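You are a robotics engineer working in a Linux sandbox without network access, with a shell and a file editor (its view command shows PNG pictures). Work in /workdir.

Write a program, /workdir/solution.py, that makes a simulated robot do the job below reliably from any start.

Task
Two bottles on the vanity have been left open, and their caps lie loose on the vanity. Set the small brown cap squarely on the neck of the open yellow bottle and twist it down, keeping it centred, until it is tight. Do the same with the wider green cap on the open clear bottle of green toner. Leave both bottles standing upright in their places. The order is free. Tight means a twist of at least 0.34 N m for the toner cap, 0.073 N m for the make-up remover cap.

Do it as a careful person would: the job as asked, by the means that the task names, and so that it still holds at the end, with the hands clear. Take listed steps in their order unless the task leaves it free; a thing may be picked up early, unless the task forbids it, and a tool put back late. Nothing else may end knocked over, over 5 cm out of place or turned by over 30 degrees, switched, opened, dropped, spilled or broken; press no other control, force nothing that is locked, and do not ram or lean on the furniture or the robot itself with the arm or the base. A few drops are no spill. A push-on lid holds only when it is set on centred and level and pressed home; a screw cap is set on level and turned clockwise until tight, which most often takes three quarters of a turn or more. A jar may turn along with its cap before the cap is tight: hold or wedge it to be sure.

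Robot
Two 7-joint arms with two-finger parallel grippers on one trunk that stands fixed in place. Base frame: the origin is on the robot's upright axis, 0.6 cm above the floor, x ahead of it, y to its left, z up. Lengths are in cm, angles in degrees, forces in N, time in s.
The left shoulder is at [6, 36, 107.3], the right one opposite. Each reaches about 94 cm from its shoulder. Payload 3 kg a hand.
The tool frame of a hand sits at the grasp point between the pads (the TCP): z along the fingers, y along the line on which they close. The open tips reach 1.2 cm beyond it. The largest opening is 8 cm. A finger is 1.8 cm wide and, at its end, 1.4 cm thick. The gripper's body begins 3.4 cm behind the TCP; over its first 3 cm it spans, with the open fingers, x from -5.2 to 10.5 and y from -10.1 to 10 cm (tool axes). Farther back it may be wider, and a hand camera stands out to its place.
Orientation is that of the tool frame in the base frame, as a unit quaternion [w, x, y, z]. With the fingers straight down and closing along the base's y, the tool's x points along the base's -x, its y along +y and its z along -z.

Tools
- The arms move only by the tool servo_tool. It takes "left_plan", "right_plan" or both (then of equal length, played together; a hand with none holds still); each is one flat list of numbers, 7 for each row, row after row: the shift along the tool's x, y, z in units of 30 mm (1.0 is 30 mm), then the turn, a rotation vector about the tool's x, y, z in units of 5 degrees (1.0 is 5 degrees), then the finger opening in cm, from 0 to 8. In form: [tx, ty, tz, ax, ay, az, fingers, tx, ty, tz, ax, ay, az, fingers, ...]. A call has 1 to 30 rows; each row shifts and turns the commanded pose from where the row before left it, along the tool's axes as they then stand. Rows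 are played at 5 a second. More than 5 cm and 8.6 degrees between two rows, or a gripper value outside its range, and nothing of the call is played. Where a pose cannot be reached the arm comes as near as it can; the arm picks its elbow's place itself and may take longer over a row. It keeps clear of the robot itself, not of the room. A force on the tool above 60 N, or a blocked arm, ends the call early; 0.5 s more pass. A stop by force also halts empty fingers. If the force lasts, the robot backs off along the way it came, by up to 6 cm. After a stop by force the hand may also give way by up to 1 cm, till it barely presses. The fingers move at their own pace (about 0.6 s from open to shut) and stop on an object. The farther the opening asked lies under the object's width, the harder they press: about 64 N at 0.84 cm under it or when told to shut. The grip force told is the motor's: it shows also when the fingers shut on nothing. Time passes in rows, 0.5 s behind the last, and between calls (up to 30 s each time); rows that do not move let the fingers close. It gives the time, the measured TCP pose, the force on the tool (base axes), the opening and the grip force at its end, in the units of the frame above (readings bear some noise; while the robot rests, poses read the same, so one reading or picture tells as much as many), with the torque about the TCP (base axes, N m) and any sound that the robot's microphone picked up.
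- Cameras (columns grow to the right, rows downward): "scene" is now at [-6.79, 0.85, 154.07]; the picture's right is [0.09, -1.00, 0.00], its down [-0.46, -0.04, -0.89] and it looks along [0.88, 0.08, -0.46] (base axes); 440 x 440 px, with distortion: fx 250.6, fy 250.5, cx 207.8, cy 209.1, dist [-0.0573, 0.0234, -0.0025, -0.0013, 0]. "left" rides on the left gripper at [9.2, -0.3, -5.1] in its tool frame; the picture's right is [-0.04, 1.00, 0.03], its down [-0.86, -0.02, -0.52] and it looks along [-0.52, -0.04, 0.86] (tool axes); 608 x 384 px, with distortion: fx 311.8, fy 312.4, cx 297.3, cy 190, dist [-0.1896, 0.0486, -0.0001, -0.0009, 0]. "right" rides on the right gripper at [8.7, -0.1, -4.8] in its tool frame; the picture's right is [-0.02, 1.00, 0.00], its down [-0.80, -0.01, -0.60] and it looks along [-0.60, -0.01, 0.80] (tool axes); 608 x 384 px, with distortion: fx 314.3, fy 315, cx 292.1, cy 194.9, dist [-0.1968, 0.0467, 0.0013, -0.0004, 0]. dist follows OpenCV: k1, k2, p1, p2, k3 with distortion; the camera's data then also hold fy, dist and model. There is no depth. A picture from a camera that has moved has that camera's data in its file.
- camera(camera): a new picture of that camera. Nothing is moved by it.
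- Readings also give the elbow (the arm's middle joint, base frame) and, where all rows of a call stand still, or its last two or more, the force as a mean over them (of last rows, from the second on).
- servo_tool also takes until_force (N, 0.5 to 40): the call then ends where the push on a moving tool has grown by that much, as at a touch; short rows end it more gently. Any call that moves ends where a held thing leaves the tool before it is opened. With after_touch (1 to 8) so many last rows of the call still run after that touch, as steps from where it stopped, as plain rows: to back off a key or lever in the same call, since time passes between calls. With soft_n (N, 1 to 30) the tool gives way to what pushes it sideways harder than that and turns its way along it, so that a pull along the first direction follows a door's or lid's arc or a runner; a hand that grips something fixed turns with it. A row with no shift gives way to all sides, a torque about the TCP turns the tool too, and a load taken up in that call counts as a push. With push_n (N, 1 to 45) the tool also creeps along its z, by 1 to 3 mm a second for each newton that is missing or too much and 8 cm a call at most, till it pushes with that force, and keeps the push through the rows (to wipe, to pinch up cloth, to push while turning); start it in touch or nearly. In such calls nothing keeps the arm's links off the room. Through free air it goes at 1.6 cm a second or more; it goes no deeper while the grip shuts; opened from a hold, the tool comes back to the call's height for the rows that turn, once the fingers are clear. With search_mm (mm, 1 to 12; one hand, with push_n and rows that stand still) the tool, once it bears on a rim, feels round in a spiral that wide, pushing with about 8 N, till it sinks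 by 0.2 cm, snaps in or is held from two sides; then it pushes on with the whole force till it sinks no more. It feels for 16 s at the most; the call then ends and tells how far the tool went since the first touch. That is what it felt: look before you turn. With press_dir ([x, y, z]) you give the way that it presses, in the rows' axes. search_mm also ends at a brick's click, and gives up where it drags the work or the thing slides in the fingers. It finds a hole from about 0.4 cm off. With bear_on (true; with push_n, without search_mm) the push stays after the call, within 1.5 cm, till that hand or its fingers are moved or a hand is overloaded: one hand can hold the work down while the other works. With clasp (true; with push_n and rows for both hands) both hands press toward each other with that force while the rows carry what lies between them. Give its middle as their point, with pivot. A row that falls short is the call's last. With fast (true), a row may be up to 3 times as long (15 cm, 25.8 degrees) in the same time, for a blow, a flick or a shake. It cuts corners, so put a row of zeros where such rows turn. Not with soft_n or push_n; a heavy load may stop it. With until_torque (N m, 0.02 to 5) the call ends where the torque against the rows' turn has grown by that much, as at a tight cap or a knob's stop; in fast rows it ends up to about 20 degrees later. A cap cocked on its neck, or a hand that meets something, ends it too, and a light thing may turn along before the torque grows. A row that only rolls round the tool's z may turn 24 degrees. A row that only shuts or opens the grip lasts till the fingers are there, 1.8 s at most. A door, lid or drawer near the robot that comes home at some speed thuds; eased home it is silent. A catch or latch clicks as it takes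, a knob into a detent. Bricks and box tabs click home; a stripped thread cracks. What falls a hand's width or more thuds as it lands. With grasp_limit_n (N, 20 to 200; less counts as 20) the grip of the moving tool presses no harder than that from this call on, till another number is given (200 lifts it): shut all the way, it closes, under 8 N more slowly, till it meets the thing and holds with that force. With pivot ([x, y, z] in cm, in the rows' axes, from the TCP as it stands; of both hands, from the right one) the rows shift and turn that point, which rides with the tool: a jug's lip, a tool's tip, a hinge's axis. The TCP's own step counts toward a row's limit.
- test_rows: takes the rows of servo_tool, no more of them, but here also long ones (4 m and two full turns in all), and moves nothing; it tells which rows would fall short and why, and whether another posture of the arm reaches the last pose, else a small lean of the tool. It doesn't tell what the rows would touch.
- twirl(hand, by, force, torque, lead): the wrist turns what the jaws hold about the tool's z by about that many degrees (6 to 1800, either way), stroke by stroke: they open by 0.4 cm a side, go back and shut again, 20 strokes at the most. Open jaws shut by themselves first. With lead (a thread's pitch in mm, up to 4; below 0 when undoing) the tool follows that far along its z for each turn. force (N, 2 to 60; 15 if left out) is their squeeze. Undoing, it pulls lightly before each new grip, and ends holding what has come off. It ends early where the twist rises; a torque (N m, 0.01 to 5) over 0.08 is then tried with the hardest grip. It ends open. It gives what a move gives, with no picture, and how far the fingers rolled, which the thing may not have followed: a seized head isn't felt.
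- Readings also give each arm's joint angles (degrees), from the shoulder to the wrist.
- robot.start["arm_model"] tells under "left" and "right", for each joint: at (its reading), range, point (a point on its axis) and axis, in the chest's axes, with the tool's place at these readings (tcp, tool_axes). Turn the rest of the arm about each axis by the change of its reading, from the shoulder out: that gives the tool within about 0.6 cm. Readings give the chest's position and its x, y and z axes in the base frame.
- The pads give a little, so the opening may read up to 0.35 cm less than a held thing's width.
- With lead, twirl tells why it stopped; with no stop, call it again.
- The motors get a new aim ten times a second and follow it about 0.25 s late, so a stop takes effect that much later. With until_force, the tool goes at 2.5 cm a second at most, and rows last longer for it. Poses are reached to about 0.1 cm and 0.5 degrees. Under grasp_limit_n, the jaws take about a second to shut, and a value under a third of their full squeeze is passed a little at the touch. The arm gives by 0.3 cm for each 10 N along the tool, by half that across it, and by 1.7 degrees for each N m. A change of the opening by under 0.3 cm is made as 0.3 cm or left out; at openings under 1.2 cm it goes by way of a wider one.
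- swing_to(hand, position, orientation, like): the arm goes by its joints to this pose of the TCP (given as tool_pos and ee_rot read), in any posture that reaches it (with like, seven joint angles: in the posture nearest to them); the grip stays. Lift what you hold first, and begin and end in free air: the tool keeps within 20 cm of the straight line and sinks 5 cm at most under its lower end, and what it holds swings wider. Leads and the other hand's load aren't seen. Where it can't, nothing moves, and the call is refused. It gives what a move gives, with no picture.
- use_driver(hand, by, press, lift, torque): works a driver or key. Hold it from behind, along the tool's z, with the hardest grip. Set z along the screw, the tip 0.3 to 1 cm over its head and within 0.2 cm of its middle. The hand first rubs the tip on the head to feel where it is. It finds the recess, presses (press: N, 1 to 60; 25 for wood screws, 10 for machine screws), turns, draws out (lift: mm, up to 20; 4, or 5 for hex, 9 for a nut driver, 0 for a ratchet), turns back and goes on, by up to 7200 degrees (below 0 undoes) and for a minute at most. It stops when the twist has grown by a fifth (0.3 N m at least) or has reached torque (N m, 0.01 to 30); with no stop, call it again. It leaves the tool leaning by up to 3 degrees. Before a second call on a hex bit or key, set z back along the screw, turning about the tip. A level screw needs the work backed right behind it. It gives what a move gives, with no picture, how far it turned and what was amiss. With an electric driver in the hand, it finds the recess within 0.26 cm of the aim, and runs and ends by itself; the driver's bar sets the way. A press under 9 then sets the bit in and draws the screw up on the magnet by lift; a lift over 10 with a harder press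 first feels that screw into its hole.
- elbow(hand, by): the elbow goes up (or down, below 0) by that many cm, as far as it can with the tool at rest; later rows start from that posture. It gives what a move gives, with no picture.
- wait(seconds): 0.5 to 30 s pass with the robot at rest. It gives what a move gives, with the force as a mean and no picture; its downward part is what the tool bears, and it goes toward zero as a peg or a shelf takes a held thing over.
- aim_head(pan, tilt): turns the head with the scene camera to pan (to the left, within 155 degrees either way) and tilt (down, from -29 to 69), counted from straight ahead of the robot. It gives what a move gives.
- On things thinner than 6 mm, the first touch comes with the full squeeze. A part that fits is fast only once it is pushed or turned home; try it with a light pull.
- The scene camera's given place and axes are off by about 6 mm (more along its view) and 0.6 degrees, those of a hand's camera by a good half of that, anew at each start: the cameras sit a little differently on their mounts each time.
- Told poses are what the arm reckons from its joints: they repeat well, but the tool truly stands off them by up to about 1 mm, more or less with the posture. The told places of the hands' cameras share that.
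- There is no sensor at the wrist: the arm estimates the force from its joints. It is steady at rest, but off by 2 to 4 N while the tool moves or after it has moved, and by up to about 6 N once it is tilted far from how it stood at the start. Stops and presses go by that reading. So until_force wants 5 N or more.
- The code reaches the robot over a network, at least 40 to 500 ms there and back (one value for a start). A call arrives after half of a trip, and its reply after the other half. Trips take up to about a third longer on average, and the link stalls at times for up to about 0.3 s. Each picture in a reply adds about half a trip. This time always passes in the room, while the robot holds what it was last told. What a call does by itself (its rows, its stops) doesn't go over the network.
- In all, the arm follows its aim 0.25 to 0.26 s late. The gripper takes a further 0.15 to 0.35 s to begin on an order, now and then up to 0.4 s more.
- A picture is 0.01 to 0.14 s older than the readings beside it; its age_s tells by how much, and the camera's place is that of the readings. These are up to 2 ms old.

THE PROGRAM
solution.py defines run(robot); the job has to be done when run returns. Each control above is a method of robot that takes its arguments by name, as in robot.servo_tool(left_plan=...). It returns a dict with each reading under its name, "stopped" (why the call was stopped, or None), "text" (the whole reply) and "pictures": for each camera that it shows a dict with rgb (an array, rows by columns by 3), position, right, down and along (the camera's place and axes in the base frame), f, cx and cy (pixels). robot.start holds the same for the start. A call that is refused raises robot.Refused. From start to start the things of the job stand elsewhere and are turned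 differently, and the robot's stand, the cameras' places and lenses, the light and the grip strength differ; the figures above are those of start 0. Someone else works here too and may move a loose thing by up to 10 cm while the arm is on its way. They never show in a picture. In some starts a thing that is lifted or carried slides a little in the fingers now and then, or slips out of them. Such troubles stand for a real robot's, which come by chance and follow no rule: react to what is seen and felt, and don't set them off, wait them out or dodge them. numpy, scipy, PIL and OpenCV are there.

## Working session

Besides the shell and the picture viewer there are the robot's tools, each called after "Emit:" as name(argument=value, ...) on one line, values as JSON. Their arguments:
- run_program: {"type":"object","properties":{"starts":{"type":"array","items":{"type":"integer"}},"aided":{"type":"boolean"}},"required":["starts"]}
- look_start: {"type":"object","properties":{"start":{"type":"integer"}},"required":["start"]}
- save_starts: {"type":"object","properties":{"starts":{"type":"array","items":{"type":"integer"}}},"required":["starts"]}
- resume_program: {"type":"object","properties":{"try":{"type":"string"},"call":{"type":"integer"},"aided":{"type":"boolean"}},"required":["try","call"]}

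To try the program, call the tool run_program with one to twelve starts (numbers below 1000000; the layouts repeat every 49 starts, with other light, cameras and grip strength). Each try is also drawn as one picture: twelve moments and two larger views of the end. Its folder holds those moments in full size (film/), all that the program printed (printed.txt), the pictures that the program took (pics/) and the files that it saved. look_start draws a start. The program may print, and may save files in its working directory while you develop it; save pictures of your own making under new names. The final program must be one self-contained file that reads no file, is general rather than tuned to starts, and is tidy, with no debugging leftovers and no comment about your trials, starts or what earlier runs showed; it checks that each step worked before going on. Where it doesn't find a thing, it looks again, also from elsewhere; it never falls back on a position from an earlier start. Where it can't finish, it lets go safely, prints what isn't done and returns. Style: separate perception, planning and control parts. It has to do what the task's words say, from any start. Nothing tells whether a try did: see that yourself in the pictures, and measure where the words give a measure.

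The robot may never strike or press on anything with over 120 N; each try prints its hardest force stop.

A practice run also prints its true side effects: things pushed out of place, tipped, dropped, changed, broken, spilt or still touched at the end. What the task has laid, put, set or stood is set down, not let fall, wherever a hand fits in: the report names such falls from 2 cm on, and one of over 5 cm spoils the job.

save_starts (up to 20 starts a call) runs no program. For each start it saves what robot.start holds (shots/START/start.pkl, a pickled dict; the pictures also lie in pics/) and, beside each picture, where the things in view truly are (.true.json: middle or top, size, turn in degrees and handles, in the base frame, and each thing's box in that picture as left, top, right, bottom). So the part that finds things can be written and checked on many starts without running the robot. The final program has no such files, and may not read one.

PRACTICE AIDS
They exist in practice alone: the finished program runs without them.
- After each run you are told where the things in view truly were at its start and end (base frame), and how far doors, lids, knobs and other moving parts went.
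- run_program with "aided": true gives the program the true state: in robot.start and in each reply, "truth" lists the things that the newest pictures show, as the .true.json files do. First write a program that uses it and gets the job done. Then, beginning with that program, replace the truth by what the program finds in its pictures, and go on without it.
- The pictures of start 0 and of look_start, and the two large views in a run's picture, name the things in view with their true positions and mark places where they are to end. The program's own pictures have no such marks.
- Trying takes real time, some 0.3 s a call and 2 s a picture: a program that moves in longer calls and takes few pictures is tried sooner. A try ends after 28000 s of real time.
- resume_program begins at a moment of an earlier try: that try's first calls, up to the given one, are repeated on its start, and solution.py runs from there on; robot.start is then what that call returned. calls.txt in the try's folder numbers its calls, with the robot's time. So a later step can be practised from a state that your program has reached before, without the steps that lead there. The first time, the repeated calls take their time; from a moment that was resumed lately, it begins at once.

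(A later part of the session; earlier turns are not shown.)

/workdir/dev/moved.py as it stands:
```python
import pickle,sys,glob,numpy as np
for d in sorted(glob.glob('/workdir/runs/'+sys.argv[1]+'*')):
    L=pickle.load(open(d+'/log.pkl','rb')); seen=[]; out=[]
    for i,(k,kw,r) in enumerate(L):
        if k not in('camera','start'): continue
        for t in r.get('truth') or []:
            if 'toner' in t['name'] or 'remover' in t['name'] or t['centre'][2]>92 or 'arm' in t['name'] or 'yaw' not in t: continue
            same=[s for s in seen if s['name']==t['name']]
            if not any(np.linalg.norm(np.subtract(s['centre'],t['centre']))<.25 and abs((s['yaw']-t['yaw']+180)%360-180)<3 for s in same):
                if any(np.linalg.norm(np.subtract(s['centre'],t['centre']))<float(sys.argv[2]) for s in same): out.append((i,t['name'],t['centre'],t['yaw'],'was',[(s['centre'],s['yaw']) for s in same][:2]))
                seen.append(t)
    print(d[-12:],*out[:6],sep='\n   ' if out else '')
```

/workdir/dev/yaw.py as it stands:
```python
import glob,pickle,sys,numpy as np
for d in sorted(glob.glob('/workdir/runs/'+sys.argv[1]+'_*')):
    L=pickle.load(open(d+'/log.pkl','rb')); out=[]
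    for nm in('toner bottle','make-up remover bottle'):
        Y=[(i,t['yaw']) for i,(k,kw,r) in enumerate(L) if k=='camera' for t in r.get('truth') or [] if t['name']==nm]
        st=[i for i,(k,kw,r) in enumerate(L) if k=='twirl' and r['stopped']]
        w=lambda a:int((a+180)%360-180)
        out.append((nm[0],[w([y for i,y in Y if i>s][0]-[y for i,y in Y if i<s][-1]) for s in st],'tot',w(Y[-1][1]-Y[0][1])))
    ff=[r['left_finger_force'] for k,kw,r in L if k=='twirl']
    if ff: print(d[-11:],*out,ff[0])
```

Emit:
run_program(starts=[12,15,18,19,21,25,27,32,33,34,14,66], aided=true)

```text
start 12: the program ran to its end; ended at 635 s after 305 calls; force stops 0; side effects: none; picture: runs/017_start12/film.png
truly, at the start (base frame, cm): make-up remover bottle middle [79.7, 16.7, 94.1], turned 18.0 degrees; toner bottle middle [61.2, 13.1, 94.9], turned -95.0 degrees; mascara middle [91.1, -3.6, 120.2], turned -83.0 degrees; lipstick cap middle [90.3, -1.6, 119.4], turned -113.0 degrees; make-up remover cap middle [61.8, -6.4, 87.7], turned -83.0 degrees; lipstick cap middle [90.5, 0.5, 119.4], turned -113.0 degrees; lip gloss middle [93.3, -2.9, 110.2], turned 7.0 degrees; lipstick cap middle [89.9, 2.7, 119.4], turned -113.0 degrees; false lashes box middle [90.2, 0.4, 105.6], turned -83.0 degrees; mascara middle [93.0, -0.6, 110.2], turned 7.0 degrees; lash serum bottle middle [94.2, -1.2, 120.1], turned -113.0 degrees; tail comb middle [74.2, -7.0, 86.8], turned -174.0 degrees; eye pencil middle [67.9, -0.6, 87.0], turned -1.0 degrees; toner cap middle [54.8, 3.5, 87.8], turned -84.0 degrees; organiser small upper drawer middle [93.6, 0.5, 110.2], slid to 0.03 (shut 0.0, open 10.7); lip gloss middle [92.7, 1.6, 110.2], turned 7.0 degrees
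truly, at the end (base frame, cm): make-up remover bottle middle [79.6, 16.8, 94.1], turned 18.0 degrees; toner bottle middle [61.3, 13.4, 94.9], turned -110.0 degrees; toner cap middle [61.3, 13.4, 102.2], turned 27.0 degrees; make-up remover cap middle [79.6, 16.8, 101.6], turned 54.0 degrees; emery board middle [87.0, 13.0, 116.7], turned 98.0 degrees; mascara middle [91.1, 14.6, 110.2], turned 7.0 degrees; blush compact lid middle [89.0, 11.7, 106.9], turned to -0.0 degrees (shut 0.0, open 125.0); lip gloss middle [92.0, 13.9, 119.5], turned -83.0 degrees; tweezers middle [65.5, 7.1, 87.0], turned -149.0 degrees; blush compact middle [89.0, 11.7, 106.1], turned -87.0 degrees; tweezers arm middle [65.7, 6.7, 87.0], turned to -0.0 degrees (shut 0.0, open 5.0); blush compact lid middle [89.0, 11.6, 105.3], turned to -0.0 degrees (shut 0.0, open 125.0); lip gloss middle [89.8, 9.2, 119.5], turned -83.0 degrees; blush compact middle [89.0, 11.6, 104.5], turned -83.0 degrees; mascara middle [91.4, 12.3, 110.2], turned 7.0 degrees; eye pencil middle [94.1, 15.4, 122.1], turned -83.0 degrees
truly, parts that move: organiser small upper drawer slides from 0 (shut) to 107 (open) mm: 0.3 at the start, 0.3 to 0.3 on the way, 0.3 at the end; tweezers arm turns from 0 (shut) to 5 (open) degrees: -0 at the start, -0 to -0 on the way, -0 at the end; tweezers arm turns from 0 (shut) to 5 (open) degrees: -0 at the start, -0 to -0 on the way, -0 at the end; tweezers arm turns from 0 (shut) to 5 (open) degrees: -0 at the start, -0 to -0 on the way, -0 at the end; blush compact lid turns from 0 (shut) to 125 (open) degrees: -0 at the start, -0 to -0 on the way, -0 at the end; blush compact lid turns from 0 (shut) to 125 (open) degrees: -0 at the start, -0 to -0 on the way, -0 at the end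; blush compact lid turns from 0 (shut) to 125 (open) degrees: -0 at the start, -0 to -0 on the way, -0 at the end; right sink stopper slides from 0 (shut) to 14 (open) mm: 14 at the start, 14 to 14 on the way, 14 at the end
Both caps are tight and both bottles are back.

start 15: the program ran to its end; ended at 557 s after 300 calls; force stops 0; side effects: none; picture: runs/017_start15/film.png
truly, at the start (base frame, cm): make-up remover bottle middle [80.6, 10.6, 93.2], turned -138.0 degrees; toner bottle middle [72.5, 10.6, 94.0], turned -36.0 degrees; make-up remover cap middle [66.9, -11.5, 86.8], turned -90.0 degrees; toner cap middle [61.1, 0.6, 86.8], turned -96.0 degrees
truly, at the end (base frame, cm): make-up remover bottle middle [80.5, 10.8, 93.2], turned -139.0 degrees; toner bottle middle [72.5, 10.5, 94.0], turned -44.0 degrees; toner cap middle [72.5, 10.5, 101.2], turned 93.0 degrees; make-up remover cap middle [80.5, 10.8, 100.6], turned 56.0 degrees; tail comb middle [78.8, -13.3, 85.8], turned 179.0 degrees
truly, parts that move: tweezers arm turns from 0 (shut) to 5 (open) degrees: -0 at the start, -0 to -0 on the way, -0 at the end; tweezers arm turns from 0 (shut) to 5 (open) degrees: -0 at the start, -0 to -0 on the way, -0 at the end; blush compact lid turns from 0 (shut) to 125 (open) degrees: -0 at the start, -0 to -0 on the way, -0 at the end; organiser small upper drawer slides from 0 (shut) to 110 (open) mm: 0.2 at the start, 0.2 to 0.2 on the way, 0.2 at the end; blush compact lid turns from 0 (shut) to 125 (open) degrees: -0 at the start, -0 to -0 on the way, -0 at the end; blush compact lid turns from 0 (shut) to 125 (open) degrees: -0 at the start, -0 to -0 on the way, -0 at the end; organiser wide upper drawer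 slides from 0 (shut) to 110 (open) mm: 0.2 at the start, 0.2 to 0.2 on the way, 0.2 at the end; eyeshadow quad lid turns from 0 (shut) to 125 (open) degrees: -0 at the start, -0 to -0 on the way, -0 at the end
Both caps are tight and both bottles are back.

start 18: the program ran to its end; ended at 540 s after 297 calls; force stops 0; side effects: none; picture: runs/017_start18/film.png
truly, at the start (base frame, cm): make-up remover bottle middle [85.9, 4.8, 93.9], turned -146.0 degrees; toner bottle middle [77.3, 8.8, 94.7], turned 47.0 degrees; make-up remover cap middle [67.7, -12.8, 87.6], turned -92.0 degrees; toner cap middle [61.8, -0.5, 87.6], turned -93.0 degrees; mascara middle [96.4, -13.7, 120.5], turned -92.0 degrees; lipstick cap middle [96.0, -11.7, 119.7], turned -122.0 degrees; tweezers middle [73.4, 0.9, 86.8], turned -158.0 degrees; eye pencil middle [74.5, -7.3, 86.8], turned -10.0 degrees; tweezers arm middle [73.5, 0.5, 86.8], turned to -0.0 degrees (shut 0.0, open 5.0); lipstick middle [96.5, -9.6, 118.0], turned -122.0 degrees; lipstick cap middle [96.5, -9.6, 119.7], turned -122.0 degrees; tweezers middle [72.3, -2.4, 86.8], turned -156.0 degrees; tail comb middle [79.6, -14.8, 86.5], turned 177.0 degrees; tweezers arm middle [72.5, -2.8, 86.8], turned to -0.0 degrees (shut 0.0, open 5.0); lipstick cap middle [96.3, -7.5, 119.7], turned -122.0 degrees; powder brush middle [80.8, -10.5, 87.8], turned 4.0 degrees
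truly, at the end (base frame, cm): make-up remover bottle middle [85.9, 4.9, 93.9], turned -146.0 degrees; toner bottle middle [77.4, 8.7, 94.7], turned 47.0 degrees; toner cap middle [77.4, 8.7, 102.0], turned 96.0 degrees; tail comb middle [79.6, -14.8, 86.5], turned 177.0 degrees; mascara middle [96.4, -13.7, 120.5], turned -92.0 degrees; eye pencil middle [74.5, -7.3, 86.8], turned -10.0 degrees
truly, parts that move: tweezers arm turns from 0 (shut) to 5 (open) degrees: -0 at the start, -0 to -0 on the way, -0 at the end; tweezers arm turns from 0 (shut) to 5 (open) degrees: -0 at the start, -0 to -0 on the way, -0 at the end; tweezers arm turns from 0 (shut) to 5 (open) degrees: -0 at the start, -0 to -0 on the way, -0 at the end; blush compact lid turns from 0 (shut) to 125 (open) degrees: -0 at the start, -0 to -0 on the way, -0 at the end; organiser small upper drawer slides from 0 (shut) to 109 (open) mm: 0.3 at the start, 0.3 to 0.3 on the way, 0.3 at the end; blush compact lid turns from 0 (shut) to 125 (open) degrees: -0 at the start, -0 to -0 on the way, -0 at the end; blush compact lid turns from 0 (shut) to 125 (open) degrees: -0 at the start, -0 to -0 on the way, -0 at the end; organiser wide upper drawer slides from 0 (shut) to 109 (open) mm: 0.2 at the start, 0.2 to 0.2 on the way, 0.2 at the end
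Both caps are tight and both bottles are back.

start 19: the program ran to its end; ended at 563 s after 299 calls; force stops 0; side effects: none; picture: runs/017_start19/film.png
truly, at the start (base frame, cm): make-up remover bottle middle [78.5, 7.2, 94.4], turned 89.0 degrees; toner bottle middle [67.7, 10.5, 95.2], turned -67.0 degrees; emery board middle [88.2, 4.2, 116.2], turned 92.0 degrees; eye pencil middle [91.1, 6.5, 119.6], turned -97.0 degrees; lip gloss middle [89.8, 3.8, 116.9], turned -112.0 degrees; make-up remover cap middle [60.9, -11.8, 88.0], turned -92.0 degrees; mascara middle [89.9, -12.4, 119.8], turned -91.0 degrees; lip gloss middle [93.3, 4.5, 119.1], turned -94.0 degrees; mascara middle [92.5, 4.6, 110.0], turned -3.0 degrees; lipstick cap middle [89.6, -10.3, 119.0], turned -124.0 degrees; blush compact lid middle [89.8, 2.4, 106.7], turned to -0.0 degrees (shut 0.0, open 125.0); toner cap middle [55.5, -1.5, 88.1], turned -88.0 degrees; blush compact middle [89.8, 2.4, 105.9], turned -96.0 degrees; lipstick middle [89.6, -10.3, 117.3], turned -124.0 degrees; blush compact lid middle [89.8, 2.4, 105.1], turned to -0.0 degrees (shut 0.0, open 125.0); tweezers middle [66.5, 2.0, 87.3], turned -158.0 degrees
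truly, at the end (base frame, cm): make-up remover bottle middle [78.3, 7.2, 94.4], turned 94.0 degrees; toner bottle middle [67.6, 10.5, 95.2], turned -69.0 degrees; toner cap middle [67.6, 10.5, 102.5], turned 45.0 degrees; make-up remover cap middle [78.3, 7.2, 101.9], turned 67.0 degrees; emery board middle [88.2, 4.2, 116.2], turned 92.0 degrees; tail comb middle [72.7, -14.3, 87.0], turned 177.0 degrees
truly, parts that move: blush compact lid turns from 0 (shut) to 125 (open) degrees: -0 at the start, -0 to -0 on the way, -0 at the end; blush compact lid turns from 0 (shut) to 125 (open) degrees: -0 at the start, -0 to -0 on the way, -0 at the end; tweezers arm turns from 0 (shut) to 5 (open) degrees: -0 at the start, -0 to -0 on the way, -0 at the end; tweezers arm turns from 0 (shut) to 5 (open) degrees: -0 at the start, -0 to -0 on the way, -0 at the end; tweezers arm turns from 0 (shut) to 5 (open) degrees: -0 at the start, -0 to -0 on the way, -0 at the end; blush compact lid turns from 0 (shut) to 125 (open) degrees: -0 at the start, -0 to -0 on the way, -0 at the end; organiser small upper drawer slides from 0 (shut) to 104 (open) mm: 0.6 at the start, 0.6 to 0.6 on the way, 0.6 at the end; organiser wide upper drawer slides from 0 (shut) to 104 (open) mm: 0.5 at the start, 0.5 to 0.5 on the way, 0.5 at the end
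Both caps are tight and both bottles are back.

start 21: the program ran to its end; ended at 512 s after 273 calls; force stops 0; side effects: none; picture: runs/017_start21/film.png
truly, at the start (base frame, cm): make-up remover bottle middle [83.4, 2.5, 94.0], turned -155.0 degrees; toner bottle middle [69.9, 7.3, 94.8], turned -91.0 degrees; emery board middle [95.4, 0.6, 116.0], turned 87.0 degrees; make-up remover cap middle [66.2, -13.1, 87.6], turned -96.0 degrees; toner cap middle [61.5, -2.3, 87.6], turned -100.0 degrees; mascara middle [95.8, -17.0, 119.4], turned -96.0 degrees; lipstick cap middle [95.4, -14.8, 118.6], turned -126.0 degrees; lipstick middle [95.4, -14.8, 116.9], turned -126.0 degrees; tweezers middle [72.0, -0.7, 86.8], turned -162.0 degrees; lipstick cap middle [96.1, -12.7, 118.6], turned -126.0 degrees; tweezers arm middle [72.2, -1.1, 86.8], turned to -0.0 degrees (shut 0.0, open 5.0); lipstick cap middle [96.0, -10.4, 118.6], turned -126.0 degrees; lipstick middle [96.1, -12.7, 116.9], turned -126.0 degrees
truly, at the end (base frame, cm): make-up remover bottle middle [83.5, 2.5, 94.0], turned -155.0 degrees; toner bottle middle [69.9, 7.6, 94.8], turned -91.0 degrees; toner cap middle [69.9, 7.6, 102.0], turned 38.0 degrees; tail comb middle [77.8, -16.2, 86.6], turned 173.0 degrees
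truly, parts that move: tweezers arm turns from 0 (shut) to 5 (open) degrees: -0 at the start, -0 to -0 on the way, -0 at the end; tweezers arm turns from 0 (shut) to 5 (open) degrees: -0 at the start, -0 to -0 on the way, -0 at the end; tweezers arm turns from 0 (shut) to 5 (open) degrees: -0 at the start, -0 to -0 on the way, -0 at the end; blush compact lid turns from 0 (shut) to 125 (open) degrees: -0 at the start, -0 to -0 on the way, -0 at the end; blush compact lid turns from 0 (shut) to 125 (open) degrees: -0 at the start, -0 to -0 on the way, -0 at the end; right sink stopper slides from 0 (shut) to 14 (open) mm: 14 at the start, 14 to 14 on the way, 14 at the end; blush compact lid turns from 0 (shut) to 125 (open) degrees: -0 at the start, -0 to -0 on the way, -0 at the end; organiser wide upper drawer slides from 0 (shut) to 105 (open) mm: 0.1 at the start, 0.1 to 0.1 on the way, 0.1 at the end
Both caps are tight and both bottles are back.

start 25: the program ran to its end; ended at 587 s after 301 calls; force stops 0; side effects: none; picture: runs/017_start25/film.png
truly, at the start (base frame, cm): make-up remover bottle middle [84.8, 2.0, 94.6], turned 39.0 degrees; toner bottle middle [71.7, 7.2, 95.4], turned 150.0 degrees; mascara middle [95.4, -16.6, 119.4], turned -94.0 degrees; lipstick cap middle [95.0, -14.5, 118.6], turned -125.0 degrees; lipstick middle [95.0, -14.5, 116.9], turned -125.0 degrees; make-up remover cap middle [65.2, -13.7, 88.2], turned -94.0 degrees; lipstick cap middle [95.8, -12.4, 118.6], turned -124.0 degrees; lipstick middle [95.8, -12.4, 116.9], turned -124.0 degrees; lipstick cap middle [95.6, -10.1, 118.6], turned -125.0 degrees; lipstick middle [95.6, -10.1, 116.9], turned -125.0 degrees; lip mask box middle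 [99.3, -17.1, 117.1], turned -95.0 degrees; lip gloss middle [97.4, -15.8, 109.7], turned -5.0 degrees; lash serum bottle middle [99.1, -14.9, 119.3], turned -125.0 degrees; tail comb middle [76.8, -16.9, 87.2], turned 175.0 degrees; lash serum cap middle [99.1, -14.9, 125.7], turned -125.0 degrees; false lashes box middle [95.0, -12.2, 105.5], turned -95.0 degrees
truly, at the end (base frame, cm): make-up remover bottle middle [84.8, 2.0, 94.6], turned 40.0 degrees; toner bottle middle [71.4, 7.1, 95.4], turned 150.0 degrees; toner cap middle [71.4, 7.1, 102.7], turned 108.0 degrees; tail comb middle [76.8, -16.9, 87.2], turned 175.0 degrees
truly, parts that move: tweezers arm turns from 0 (shut) to 5 (open) degrees: -0 at the start, -0 to -0 on the way, -0 at the end; tweezers arm turns from 0 (shut) to 5 (open) degrees: -0 at the start, -0 to -0 on the way, -0 at the end; tweezers arm turns from 0 (shut) to 5 (open) degrees: -0 at the start, -0 to -0 on the way, -0 at the end; organiser small upper drawer slides from 0 (shut) to 102 (open) mm: 1.4 at the start, 1.4 to 1.4 on the way, 1.4 at the end; blush compact lid turns from 0 (shut) to 125 (open) degrees: -0 at the start, -0 to -0 on the way, -0 at the end; blush compact lid turns from 0 (shut) to 125 (open) degrees: -0 at the start, -0 to -0 on the way, -0 at the end; right sink stopper slides from 0 (shut) to 14 (open) mm: 14 at the start, 14 to 14 on the way, 14 at the end; eyeshadow palette lid turns from 0 (shut) to 125 (open) degrees: -0 at the start, -0 to -0 on the way, -0 at the end
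Both caps are tight and both bottles are back.

start 27: the program ran to its end; ended at 546 s after 306 calls; force stops 0; side effects: none; picture: runs/017_start27/film.png
truly, at the start (base frame, cm): make-up remover bottle middle [81.7, 15.5, 93.6], turned -17.0 degrees; toner bottle middle [74.0, 17.9, 94.4], turned -90.0 degrees; emery board middle [91.4, 15.9, 116.0], turned 99.0 degrees; toner cap middle [59.7, 4.9, 87.3], turned -86.0 degrees; make-up remover cap middle [66.4, -3.8, 87.2], turned -83.0 degrees; lip gloss middle [94.3, 12.0, 118.8], turned -83.0 degrees; lip gloss middle [96.5, 16.8, 118.8], turned -83.0 degrees; tweezers middle [70.0, 9.7, 86.5], turned -149.0 degrees
truly, at the end (base frame, cm): make-up remover bottle middle [81.7, 15.5, 93.6], turned -17.0 degrees; toner bottle middle [74.0, 17.9, 94.4], turned -91.0 degrees; toner cap middle [74.0, 17.9, 101.7], turned 59.0 degrees; make-up remover cap middle [81.7, 15.5, 101.1], turned 54.0 degrees; emery board middle [91.4, 15.9, 116.0], turned 99.0 degrees; tweezers middle [70.0, 9.7, 86.5], turned -149.0 degrees; tweezers arm middle [70.2, 9.3, 86.5], turned to -0.0 degrees (shut 0.0, open 5.0); tweezers middle [69.4, 6.4, 86.5], turned -147.0 degrees; mascara middle [95.6, -1.3, 119.5], turned -83.0 degrees; tweezers arm middle [69.7, 6.0, 86.5], turned to -0.0 degrees (shut 0.0, open 5.0); tail comb middle [78.8, -4.2, 86.2], turned -174.0 degrees; mascara middle [95.8, 17.2, 109.6], turned 7.0 degrees; blush compact lid middle [93.6, 14.2, 106.0], turned to -0.0 degrees (shut 0.0, open 125.0); lip gloss middle [96.5, 16.8, 118.8], turned -83.0 degrees
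truly, parts that move: tweezers arm turns from 0 (shut) to 5 (open) degrees: -0 at the start, -0 to -0 on the way, -0 at the end; tweezers arm turns from 0 (shut) to 5 (open) degrees: -0 at the start, -0 to -0 on the way, -0 at the end; tweezers arm turns from 0 (shut) to 5 (open) degrees: -0 at the start, -0 to -0 on the way, -0 at the end; blush compact lid turns from 0 (shut) to 125 (open) degrees: -0 at the start, -0 to -0 on the way, -0 at the end; organiser small upper drawer slides from 0 (shut) to 106 (open) mm: 0.1 at the start, 0.1 to 0.1 on the way, 0.1 at the end; blush compact lid turns from 0 (shut) to 125 (open) degrees: -0 at the start, -0 to -0 on the way, -0 at the end; blush compact lid turns from 0 (shut) to 125 (open) degrees: -0 at the start, -0 to -0 on the way, -0 at the end; organiser wide upper drawer slides from 0 (shut) to 106 (open) mm: 0.1 at the start, 0.1 to 0.1 on the way, 0.1 at the end
Both caps are tight and both bottles are back.

start 32: the program ran to its end; ended at 628 s after 339 calls; force stops 0; side effects: none; picture: runs/017_start32/film.png
truly, at the start (base frame, cm): make-up remover bottle middle [78.7, 3.4, 93.2], turned -109.0 degrees; toner bottle middle [64.7, 4.6, 94.0], turned -80.0 degrees; mascara middle [91.1, -18.4, 119.7], turned -93.0 degrees; lipstick cap middle [91.3, -14.3, 118.9], turned -123.0 degrees; make-up remover cap middle [62.0, -16.1, 86.8], turned -93.0 degrees; lipstick cap middle [91.1, -12.1, 118.9], turned -123.0 degrees; eye cream tube middle [91.4, -8.2, 118.4], turned -105.0 degrees; false lashes box middle [90.9, -14.4, 105.1], turned -93.0 degrees; lip gloss middle [93.5, -18.2, 109.6], turned -3.0 degrees; toner cap middle [56.3, -6.3, 86.9], turned -98.0 degrees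; lash serum bottle middle [94.6, -16.6, 119.6], turned -123.0 degrees; mascara middle [93.6, -16.0, 109.6], turned -3.0 degrees; eye pencil middle [69.1, -11.6, 86.1], turned -11.0 degrees; lip gloss middle [92.1, -5.6, 119.0], turned -93.0 degrees; lip gloss middle [93.7, -13.7, 109.6], turned -3.0 degrees; lash serum cap middle [94.6, -16.6, 125.9], turned -123.0 degrees
truly, at the end (base frame, cm): make-up remover bottle middle [78.8, 3.4, 93.2], turned -109.0 degrees; toner bottle middle [64.7, 4.7, 94.0], turned -80.0 degrees; toner cap middle [64.7, 4.7, 101.3], turned 1.0 degrees; make-up remover cap middle [78.8, 3.4, 100.7], turned 54.0 degrees; tail comb middle [74.1, -19.3, 85.8], turned 176.0 degrees
truly, parts that move: tweezers arm turns from 0 (shut) to 5 (open) degrees: -0 at the start, -0 to -0 on the way, -0 at the end; tweezers arm turns from 0 (shut) to 5 (open) degrees: -0 at the start, -0 to -0 on the way, -0 at the end; blush compact lid turns from 0 (shut) to 125 (open) degrees: -0 at the start, -0 to -0 on the way, -0 at the end; lens case left lid turns from 0 (shut) to 120 (open) degrees: -0 at the start, -0 to -0 on the way, -0 at the end; lens case right lid turns from 0 (shut) to 120 (open) degrees: -0 at the start, -0 to -0 on the way, -0 at the end; organiser small upper drawer slides from 0 (shut) to 108 (open) mm: 0.2 at the start, 0.2 to 0.2 on the way, 0.2 at the end; organiser wide upper drawer slides from 0 (shut) to 108 (open) mm: 0.2 at the start, 0.2 to 0.2 on the way, 0.2 at the end; eyeshadow quad lid turns from 0 (shut) to 125 (open) degrees: -0 at the start, -0 to -0 on the way, -0 at the end
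Both caps are tight and both bottles are back.

start 33: the program ran to its end; ended at 539 s after 281 calls; force stops 0; side effects: none; picture: runs/017_start33/film.png
truly, at the start (base frame, cm): make-up remover bottle middle [76.8, 14.5, 93.0], turned -130.0 degrees; toner bottle middle [63.8, 13.9, 93.8], turned 126.0 degrees; emery board middle [90.0, 14.1, 115.2], turned 99.0 degrees; make-up remover cap middle [64.3, -5.6, 86.6], turned -83.0 degrees; toner cap middle [57.6, 2.3, 86.6], turned -80.0 degrees; lipstick cap middle [93.3, -1.1, 117.8], turned -113.0 degrees; mascara middle [94.1, -3.1, 118.6], turned -83.0 degrees; lipstick middle [93.3, -1.1, 116.1], turned -113.0 degrees; lipstick cap middle [93.5, 1.1, 117.8], turned -113.0 degrees; lipstick cap middle [92.9, 3.4, 117.8], turned -113.0 degrees; lip gloss middle [95.1, 14.9, 117.9], turned -83.0 degrees; eye pencil middle [69.7, 0.1, 85.8], turned -1.0 degrees; lip gloss middle [92.8, 10.1, 117.9], turned -83.0 degrees; lipstick middle [93.5, 1.1, 116.1], turned -113.0 degrees; tweezers arm middle [66.8, 4.1, 85.8], turned to -0.0 degrees (shut 0.0, open 5.0); tweezers middle [66.6, 4.5, 85.8], turned -147.0 degrees
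truly, at the end (base frame, cm): make-up remover bottle middle [77.0, 14.3, 93.0], turned -131.0 degrees; toner bottle middle [63.8, 13.9, 93.8], turned 125.0 degrees; toner cap middle [63.8, 13.9, 101.0], turned 55.0 degrees; make-up remover cap middle [77.0, 14.3, 100.4], turned 53.0 degrees; emery board middle [90.0, 14.1, 115.2], turned 99.0 degrees; tweezers middle [67.2, 7.9, 85.8], turned -149.0 degrees; tweezers arm middle [67.4, 7.5, 85.8], turned to -0.0 degrees (shut 0.0, open 5.0); lip gloss middle [95.1, 14.9, 117.9], turned -83.0 degrees; mascara middle [94.4, 15.2, 108.7], turned 7.0 degrees; lip gloss middle [92.8, 10.1, 117.9], turned -83.0 degrees; tail comb middle [76.3, -6.4, 85.6], turned -174.0 degrees; blush compact lid middle [92.2, 12.4, 105.6], turned to -0.0 degrees (shut 0.0, open 125.0)
truly, parts that move: tweezers arm turns from 0 (shut) to 5 (open) degrees: -0 at the start, -0 to -0 on the way, -0 at the end; tweezers arm turns from 0 (shut) to 5 (open) degrees: -0 at the start, -0 to -0 on the way, -0 at the end; tweezers arm turns from 0 (shut) to 5 (open) degrees: -0 at the start, -0 to -0 on the way, -0 at the end; organiser small upper drawer slides from 0 (shut) to 105 (open) mm: 0.1 at the start, 0.1 to 0.1 on the way, 0.1 at the end; blush compact lid turns from 0 (shut) to 125 (open) degrees: -0 at the start, -0 to -0 on the way, -0 at the end; blush compact lid turns from 0 (shut) to 125 (open) degrees: -0 at the start, -0 to -0 on the way, -0 at the end; blush compact lid turns from 0 (shut) to 125 (open) degrees: -0 at the start, -0 to -0 on the way, -0 at the end; organiser wide upper drawer slides from 0 (shut) to 105 (open) mm: 0 at the start, 0 to 0 on the way, 0 at the end
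Both caps are tight and both bottles are back.

start 34: the program ran to its end; ended at 599 s after 312 calls; force stops 0; side effects: none; picture: runs/017_start34/film.png
truly, at the start (base frame, cm): make-up remover bottle middle [82.2, 11.8, 94.4], turned -14.0 degrees; toner bottle middle [68.5, 15.7, 95.2], turned 8.0 degrees; make-up remover cap middle [66.4, -5.7, 88.0], turned -88.0 degrees; emery board middle [93.8, 11.4, 116.1], turned 95.0 degrees; mascara middle [96.3, -5.4, 119.6], turned -88.0 degrees; lipstick cap middle [95.7, -3.2, 118.8], turned -118.0 degrees; lipstick middle [95.7, -3.2, 117.1], turned -118.0 degrees; lipstick cap middle [96.1, -1.1, 118.8], turned -118.0 degrees; lipstick middle [96.1, -1.1, 117.1], turned -118.0 degrees; lipstick cap middle [95.7, 1.0, 118.8], turned -117.0 degrees; lipstick middle [95.7, 1.0, 117.1], turned -117.0 degrees; lip gloss middle [96.2, 7.6, 118.9], turned -88.0 degrees; lip gloss middle [98.7, 12.0, 118.9], turned -88.0 degrees; toner cap middle [59.9, 4.8, 88.0], turned -82.0 degrees; eye pencil middle [72.6, -0.5, 87.2], turned -6.0 degrees; eye cream tube middle [95.7, 4.8, 118.5], turned -99.0 degrees
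truly, at the end (base frame, cm): make-up remover bottle middle [82.2, 11.7, 94.4], turned -14.0 degrees; toner bottle middle [68.1, 15.8, 95.2], turned 8.0 degrees; toner cap middle [68.1, 15.8, 102.4], turned 43.0 degrees; make-up remover cap middle [82.2, 11.7, 101.8], turned 19.0 degrees; tweezers middle [70.8, 7.5, 87.2], turned -155.0 degrees; tweezers arm middle [71.0, 7.1, 87.2], turned to -0.0 degrees (shut 0.0, open 5.0); tail comb middle [78.4, -7.5, 87.0], turned -179.0 degrees
truly, parts that move: tweezers arm turns from 0 (shut) to 5 (open) degrees: -0 at the start, -0 to -0 on the way, -0 at the end; tweezers arm turns from 0 (shut) to 5 (open) degrees: -0 at the start, -0 to -0 on the way, -0 at the end; tweezers arm turns from 0 (shut) to 5 (open) degrees: -0 at the start, -0 to -0 on the way, -0 at the end; organiser small upper drawer slides from 0 (shut) to 104 (open) mm: 0.2 at the start, 0.2 to 0.2 on the way, 0.2 at the end; blush compact lid turns from 0 (shut) to 125 (open) degrees: -0 at the start, -0 to -0 on the way, -0 at the end; organiser wide upper drawer slides from 0 (shut) to 104 (open) mm: 0.2 at the start, 0.2 to 0.2 on the way, 0.2 at the end; right sink stopper slides from 0 (shut) to 14 (open) mm: 14 at the start, 14 to 14 on the way, 14 at the end; blush compact lid turns from 0 (shut) to 125 (open) degrees: -0 at the start, -0 to -0 on the way, -0 at the end
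Both caps are tight and both bottles are back.

start 14: the program ran to its end; ended at 575 s after 294 calls; force stops 0; side effects: none; picture: runs/017_start14/film.png
truly, at the start (base frame, cm): make-up remover bottle middle [84.3, 17.6, 93.0], turned 74.0 degrees; toner bottle middle [72.1, 18.2, 93.8], turned 10.0 degrees; make-up remover cap middle [65.3, -2.1, 86.6], turned -85.0 degrees; lipstick cap middle [94.0, 1.7, 119.2], turned -115.0 degrees; mascara middle [94.8, -0.3, 120.0], turned -85.0 degrees; lipstick cap middle [94.3, 3.9, 119.2], turned -115.0 degrees; lipstick cap middle [93.8, 6.0, 119.2], turned -115.0 degrees; lipstick middle [93.8, 6.0, 117.5], turned -115.0 degrees; toner cap middle [58.9, 6.0, 86.7], turned -89.0 degrees; eye pencil middle [71.5, 3.4, 85.9], turned -3.0 degrees; false lashes box middle [93.9, 3.8, 105.1], turned -85.0 degrees; eye cream tube middle [93.5, 10.0, 118.8], turned -97.0 degrees; lip gloss middle [97.1, 0.4, 109.9], turned 5.0 degrees; lash serum bottle middle [98.0, 2.0, 119.9], turned -115.0 degrees; mascara middle [96.9, 2.7, 109.9], turned 5.0 degrees; tweezers arm middle [68.8, 7.5, 85.9], turned to -0.0 degrees (shut 0.0, open 5.0)
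truly, at the end (base frame, cm): make-up remover bottle middle [84.3, 17.6, 93.0], turned 78.0 degrees; toner bottle middle [72.1, 18.4, 93.8], turned 10.0 degrees; toner cap middle [72.1, 18.4, 101.1], turned 47.0 degrees; make-up remover cap middle [84.3, 17.6, 100.5], turned 52.0 degrees; emery board middle [91.3, 16.5, 116.5], turned 96.0 degrees; tweezers middle [69.2, 11.3, 85.9], turned -151.0 degrees; tweezers arm middle [69.5, 10.9, 85.9], turned to -0.0 degrees (shut 0.0, open 5.0); tweezers middle [68.6, 7.9, 85.9], turned -149.0 degrees; tweezers arm middle [68.8, 7.5, 85.9], turned to -0.0 degrees (shut 0.0, open 5.0); blush compact lid middle [93.0, 15.3, 106.1], turned to -0.0 degrees (shut 0.0, open 125.0); mascara middle [95.4, 18.4, 109.9], turned 5.0 degrees; blush compact middle [93.1, 15.3, 105.4], turned -89.0 degrees; lip gloss middle [93.9, 12.6, 119.3], turned -85.0 degrees; blush compact lid middle [93.0, 15.3, 104.7], turned to -0.0 degrees (shut 0.0, open 125.0); lip gloss middle [96.2, 17.2, 119.3], turned -85.0 degrees; tail comb middle [77.6, -3.3, 85.6], turned -176.0 degrees
truly, parts that move: tweezers arm turns from 0 (shut) to 5 (open) degrees: -0 at the start, -0 to -0 on the way, -0 at the end; tweezers arm turns from 0 (shut) to 5 (open) degrees: -0 at the start, -0 to -0 on the way, -0 at the end; tweezers arm turns from 0 (shut) to 5 (open) degrees: -0 at the start, -0 to -0 on the way, -0 at the end; blush compact lid turns from 0 (shut) to 125 (open) degrees: -0 at the start, -0 to -0 on the way, -0 at the end; organiser small upper drawer slides from 0 (shut) to 110 (open) mm: 0.1 at the start, 0.1 to 0.1 on the way, 0.1 at the end; blush compact lid turns from 0 (shut) to 125 (open) degrees: -0 at the start, -0 to -0 on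 the way, -0 at the end; blush compact lid turns from 0 (shut) to 125 (open) degrees: -0 at the start, -0 to -0 on the way, -0 at the end; organiser wide upper drawer slides from 0 (shut) to 110 (open) mm: 0.1 at the start, 0.1 to 0.1 on the way, 0.1 at the end
Both caps are tight and both bottles are back.

start 66: the program ran to its end; ended at 572 s after 302 calls; force stops 0; side effects: none; picture: runs/017_start66/film.png
truly, at the start (base frame, cm): make-up remover bottle middle [80.8, 20.0, 93.1], turned -129.0 degrees; toner bottle middle [69.7, 17.9, 93.9], turned -140.0 degrees; make-up remover cap middle [65.8, -2.5, 86.7], turned -83.0 degrees; toner cap middle [58.4, 5.9, 86.8], turned -85.0 degrees; lipstick middle [94.6, 2.6, 116.0], turned -113.0 degrees; mascara middle [95.4, 0.8, 118.5], turned -83.0 degrees; eye pencil middle [71.9, 3.3, 86.0], turned -1.0 degrees; tweezers arm middle [69.1, 7.2, 86.0], turned to -0.0 degrees (shut 0.0, open 5.0); lipstick cap middle [94.8, 4.7, 117.7], turned -113.0 degrees; tweezers middle [68.9, 7.6, 86.0], turned -147.0 degrees; lipstick middle [94.8, 4.7, 116.0], turned -113.0 degrees; lipstick cap middle [94.3, 6.8, 117.7], turned -113.0 degrees; lipstick middle [94.3, 6.8, 116.0], turned -113.0 degrees; eye cream tube middle [93.9, 10.6, 117.1], turned -96.0 degrees; tweezers arm middle [69.7, 10.6, 86.0], turned to -0.0 degrees (shut 0.0, open 5.0); tweezers middle [69.5, 11.0, 86.0], turned -149.0 degrees
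truly, at the end (base frame, cm): make-up remover bottle middle [80.9, 20.0, 93.1], turned -128.0 degrees; toner bottle middle [69.7, 18.1, 93.9], turned -140.0 degrees; toner cap middle [69.7, 18.1, 101.2], turned 53.0 degrees; make-up remover cap middle [80.9, 20.0, 100.6], turned 54.0 degrees; emery board middle [91.4, 16.8, 114.9], turned 98.0 degrees; tweezers middle [69.5, 11.0, 86.0], turned -149.0 degrees; tweezers arm middle [69.7, 10.6, 86.0], turned to -0.0 degrees (shut 0.0, open 5.0); tweezers middle [68.9, 7.6, 86.0], turned -147.0 degrees; tweezers arm middle [69.1, 7.2, 86.0], turned to -0.0 degrees (shut 0.0, open 5.0); blush compact lid middle [93.2, 15.4, 105.2], turned to -0.0 degrees (shut 0.0, open 125.0); mascara middle [95.3, 18.1, 108.7], turned 6.0 degrees; lip gloss middle [94.1, 13.1, 117.8], turned -83.0 degrees; tail comb middle [78.2, -3.1, 85.7], turned -174.0 degrees; lip gloss middle [96.3, 17.7, 117.8], turned -83.0 degrees; blush compact middle [93.2, 15.4, 104.4], turned -87.0 degrees; blush compact lid middle [93.2, 15.4, 103.7], turned to -0.0 degrees (shut 0.0, open 125.0)
truly, parts that move: tweezers arm turns from 0 (shut) to 5 (open) degrees: -0 at the start, -0 to -0 on the way, -0 at the end; tweezers arm turns from 0 (shut) to 5 (open) degrees: -0 at the start, -0 to -0 on the way, -0 at the end; blush compact lid turns from 0 (shut) to 125 (open) degrees: -0 at the start, -0 to -0 on the way, -0 at the end; organiser small upper drawer slides from 0 (shut) to 104 (open) mm: 0.2 at the start, 0.2 to 0.2 on the way, 0.2 at the end; tweezers arm turns from 0 (shut) to 5 (open) degrees: -0 at the start, -0 to -0 on the way, -0 at the end; organiser wide upper drawer slides from 0 (shut) to 104 (open) mm: 0.6 at the start,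 0.6 to 0.6 on the way, 0.6 at the end; eyeshadow quad lid turns from 0 (shut) to 125 (open) degrees: -0 at the start, -0 to -0 on the way, -0 at the end; right sink stopper slides from 0 (shut) to 14 (open) mm: 14 at the start, 14 to 14 on the way, 14 at the end
Both caps are tight and both bottles are back.
```

```bash
cd /workdir && python3 dev/sum.py 017 | cut -c1-400 && python3 dev/yaw.py 017 && python3 dev/moved.py 017 2.2
```

```text
017_start12 ['305', '634.9']  t e0.21 s0.78 g e0.08 s0.88 y e0.18 s0.47 b e0.14 s0.81 rim 0.05/0.03 -0.05/0.05 tug0.23 -0.05/0.11 -0.05/0.06 tug0.13 roll [457.0, 277.0]
017_start14 ['294', '574.5'] shift g e0.08 s0.81 t e0.07 s0.64 y e0.13 s0.66 b e0.04 s0.83 rim 0.32/0.13 0.27/0.04 tug0.13 -0.08/0.05 -0.03/0.00 tug0.11 roll [276.0, 277.0]
017_start15 ['300', '557.1'] shift g e0.11 s0.69 t e0.25 s0.81 y e0.06 s0.56 b e0.07 s0.64 rim 0.25/0.08 0.22/0.10 tug0.12 0.0/0.06 0.15/0.13 tug0.18 roll [317.0, 272.0]
017_start18 ['297', '539.5'] shift g e0.13 s0.75 t e0.17 s0.73 y e0.16 s0.70 b e0.13 s0.69 rim 0.22/0.07 0.12/0.14 tug0.20 0.07/0.06 0.05/0.06 tug0.11 roll [272.0, 288.0]
017_start19 ['299', '562.6']  t e0.17 s0.73 g e0.06 s0.86 y e0.13 s0.42 b e0.07 s0.72 rim -0.03/0.04 0.02/0.05 tug0.15 0.05/0.02 0.02/0.08 tug0.14 roll [261.0, 272.0]
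       234 448.3 bring/carry STOP
017_start21 ['273', '511.8']  t e0.29 s0.62 g e0.08 s0.88 y e0.13 s0.66 b e0.06 s0.84 rim 0.17/0.06 0.2/0.08 tug0.16 -0.05/0.02 -0.05/0.09 tug0.10 roll [276.0, 277.0]
017_start25 ['301', '587.1'] shift g e0.15 s0.88 t e0.31 s0.78 y e0.11 s0.62 b e0.09 s0.72 rim 0.2/0.06 0.15/0.09 tug0.26 -0.1/0.04 -0.12/0.06 tug0.08 roll [276.0, 272.0]
017_start27 ['306', '545.8'] shift g e0.15 s0.75 t e0.26 s0.55 y e0.24 s0.56 b e0.14 s0.61 rim 0.2/0.11 0.2/0.18 tug0.15 0.07/0.07 0.1/0.11 tug0.14 roll [277.0, 277.0]
017_start32 ['339', '627.6'] shift g e0.15 s0.75 t e0.09 s0.58 y e0.11 s0.73 b e0.08 s0.83 rim 0.15/0.02 0.3/0.11 tug0.15 -0.03/0.02 0.12/0.11 tug0.05 roll [271.0, 272.0]
       159 281.7 bring/carry STOP
017_start33 ['281', '539.4']  t e0.13 s0.67 g e0.11 s0.91 y e0.11 s0.73 b e0.07 s0.75 rim 0.27/0.03 0.25/0.05 tug0.18 0.07/0.04 0.1/0.03 tug0.14 roll [277.0, 277.0]
017_start34 ['312', '599.2'] shift g e0.06 s0.72 t e0.39 s0.67 y e0.13 s0.45 b e0.08 s0.78 rim 0.2/0.07 0.15/0.14 tug0.21 -0.05/0.02 -0.03/0.07 tug0.13 roll [347.0, 348.0]
       117 175.9 close_bottle/seat_cap g 3.96 {'push_n': 8, 'search_mm': 4} {'the right tool went since the 
       240 421.4 close_bottle/tighten F[11.   6.  -0.7]
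017_start66 ['302', '572.2'] shift g e0.13 s0.73 t e0.25 s0.56 y e0.12 s0.58 b e0.11 s0.66 rim 0.22/0.18 0.42/0.06 tug0.15 0.05/0.08 0.12/0.07 tug0.10 roll [276.0, 262.0]
       121 182.5 close_bottle/seat_cap g 3.92 {'push_n': 8, 'search_mm': 4} {'the right tool went since the 
017_start12 ('t', [-14, 0], 'tot', -15) ('m', [0, 10], 'tot', 0) 40.3
017_start14 ('t', [-1, 0], 'tot', 0) ('m', [0, 9], 'tot', 4) 43.7
017_start15 ('t', [-2, 0], 'tot', -8) ('m', [0, 8], 'tot', -1) 47.2
017_start18 ('t', [0, 0], 'tot', 0) ('m', [0, 10], 'tot', 0) 50.4
017_start19 ('t', [-4, 0], 'tot', -2) ('m', [0, 2], 'tot', 5) 40.3
017_start21 ('t', [1, 0], 'tot', 0) ('m', [0, 9], 'tot', 0) 49.8
017_start25 ('t', [0, 0], 'tot', 0) ('m', [0, 11], 'tot', 1) 48.3
017_start27 ('t', [0, 0], 'tot', -1) ('m', [0, 10], 'tot', 0) 44.9
017_start32 ('t', [0, 0], 'tot', 0) ('m', [0, 10], 'tot', 0) 39.7
017_start33 ('t', [-1, 0], 'tot', -1) ('m', [0, 9], 'tot', -1) 41.0
017_start34 ('t', [0, 0], 'tot', 0) ('m', [0, 10], 'tot', 0) 49.9
017_start66 ('t', [-1, 0], 'tot', 0) ('m', [0, 11], 'tot', 1) 50.1
/017_start12
/017_start14
/017_start15
/017_start18
/017_start19
/017_start21
/017_start25
/017_start27
/017_start32
/017_start33
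/017_start34
/017_start66
```

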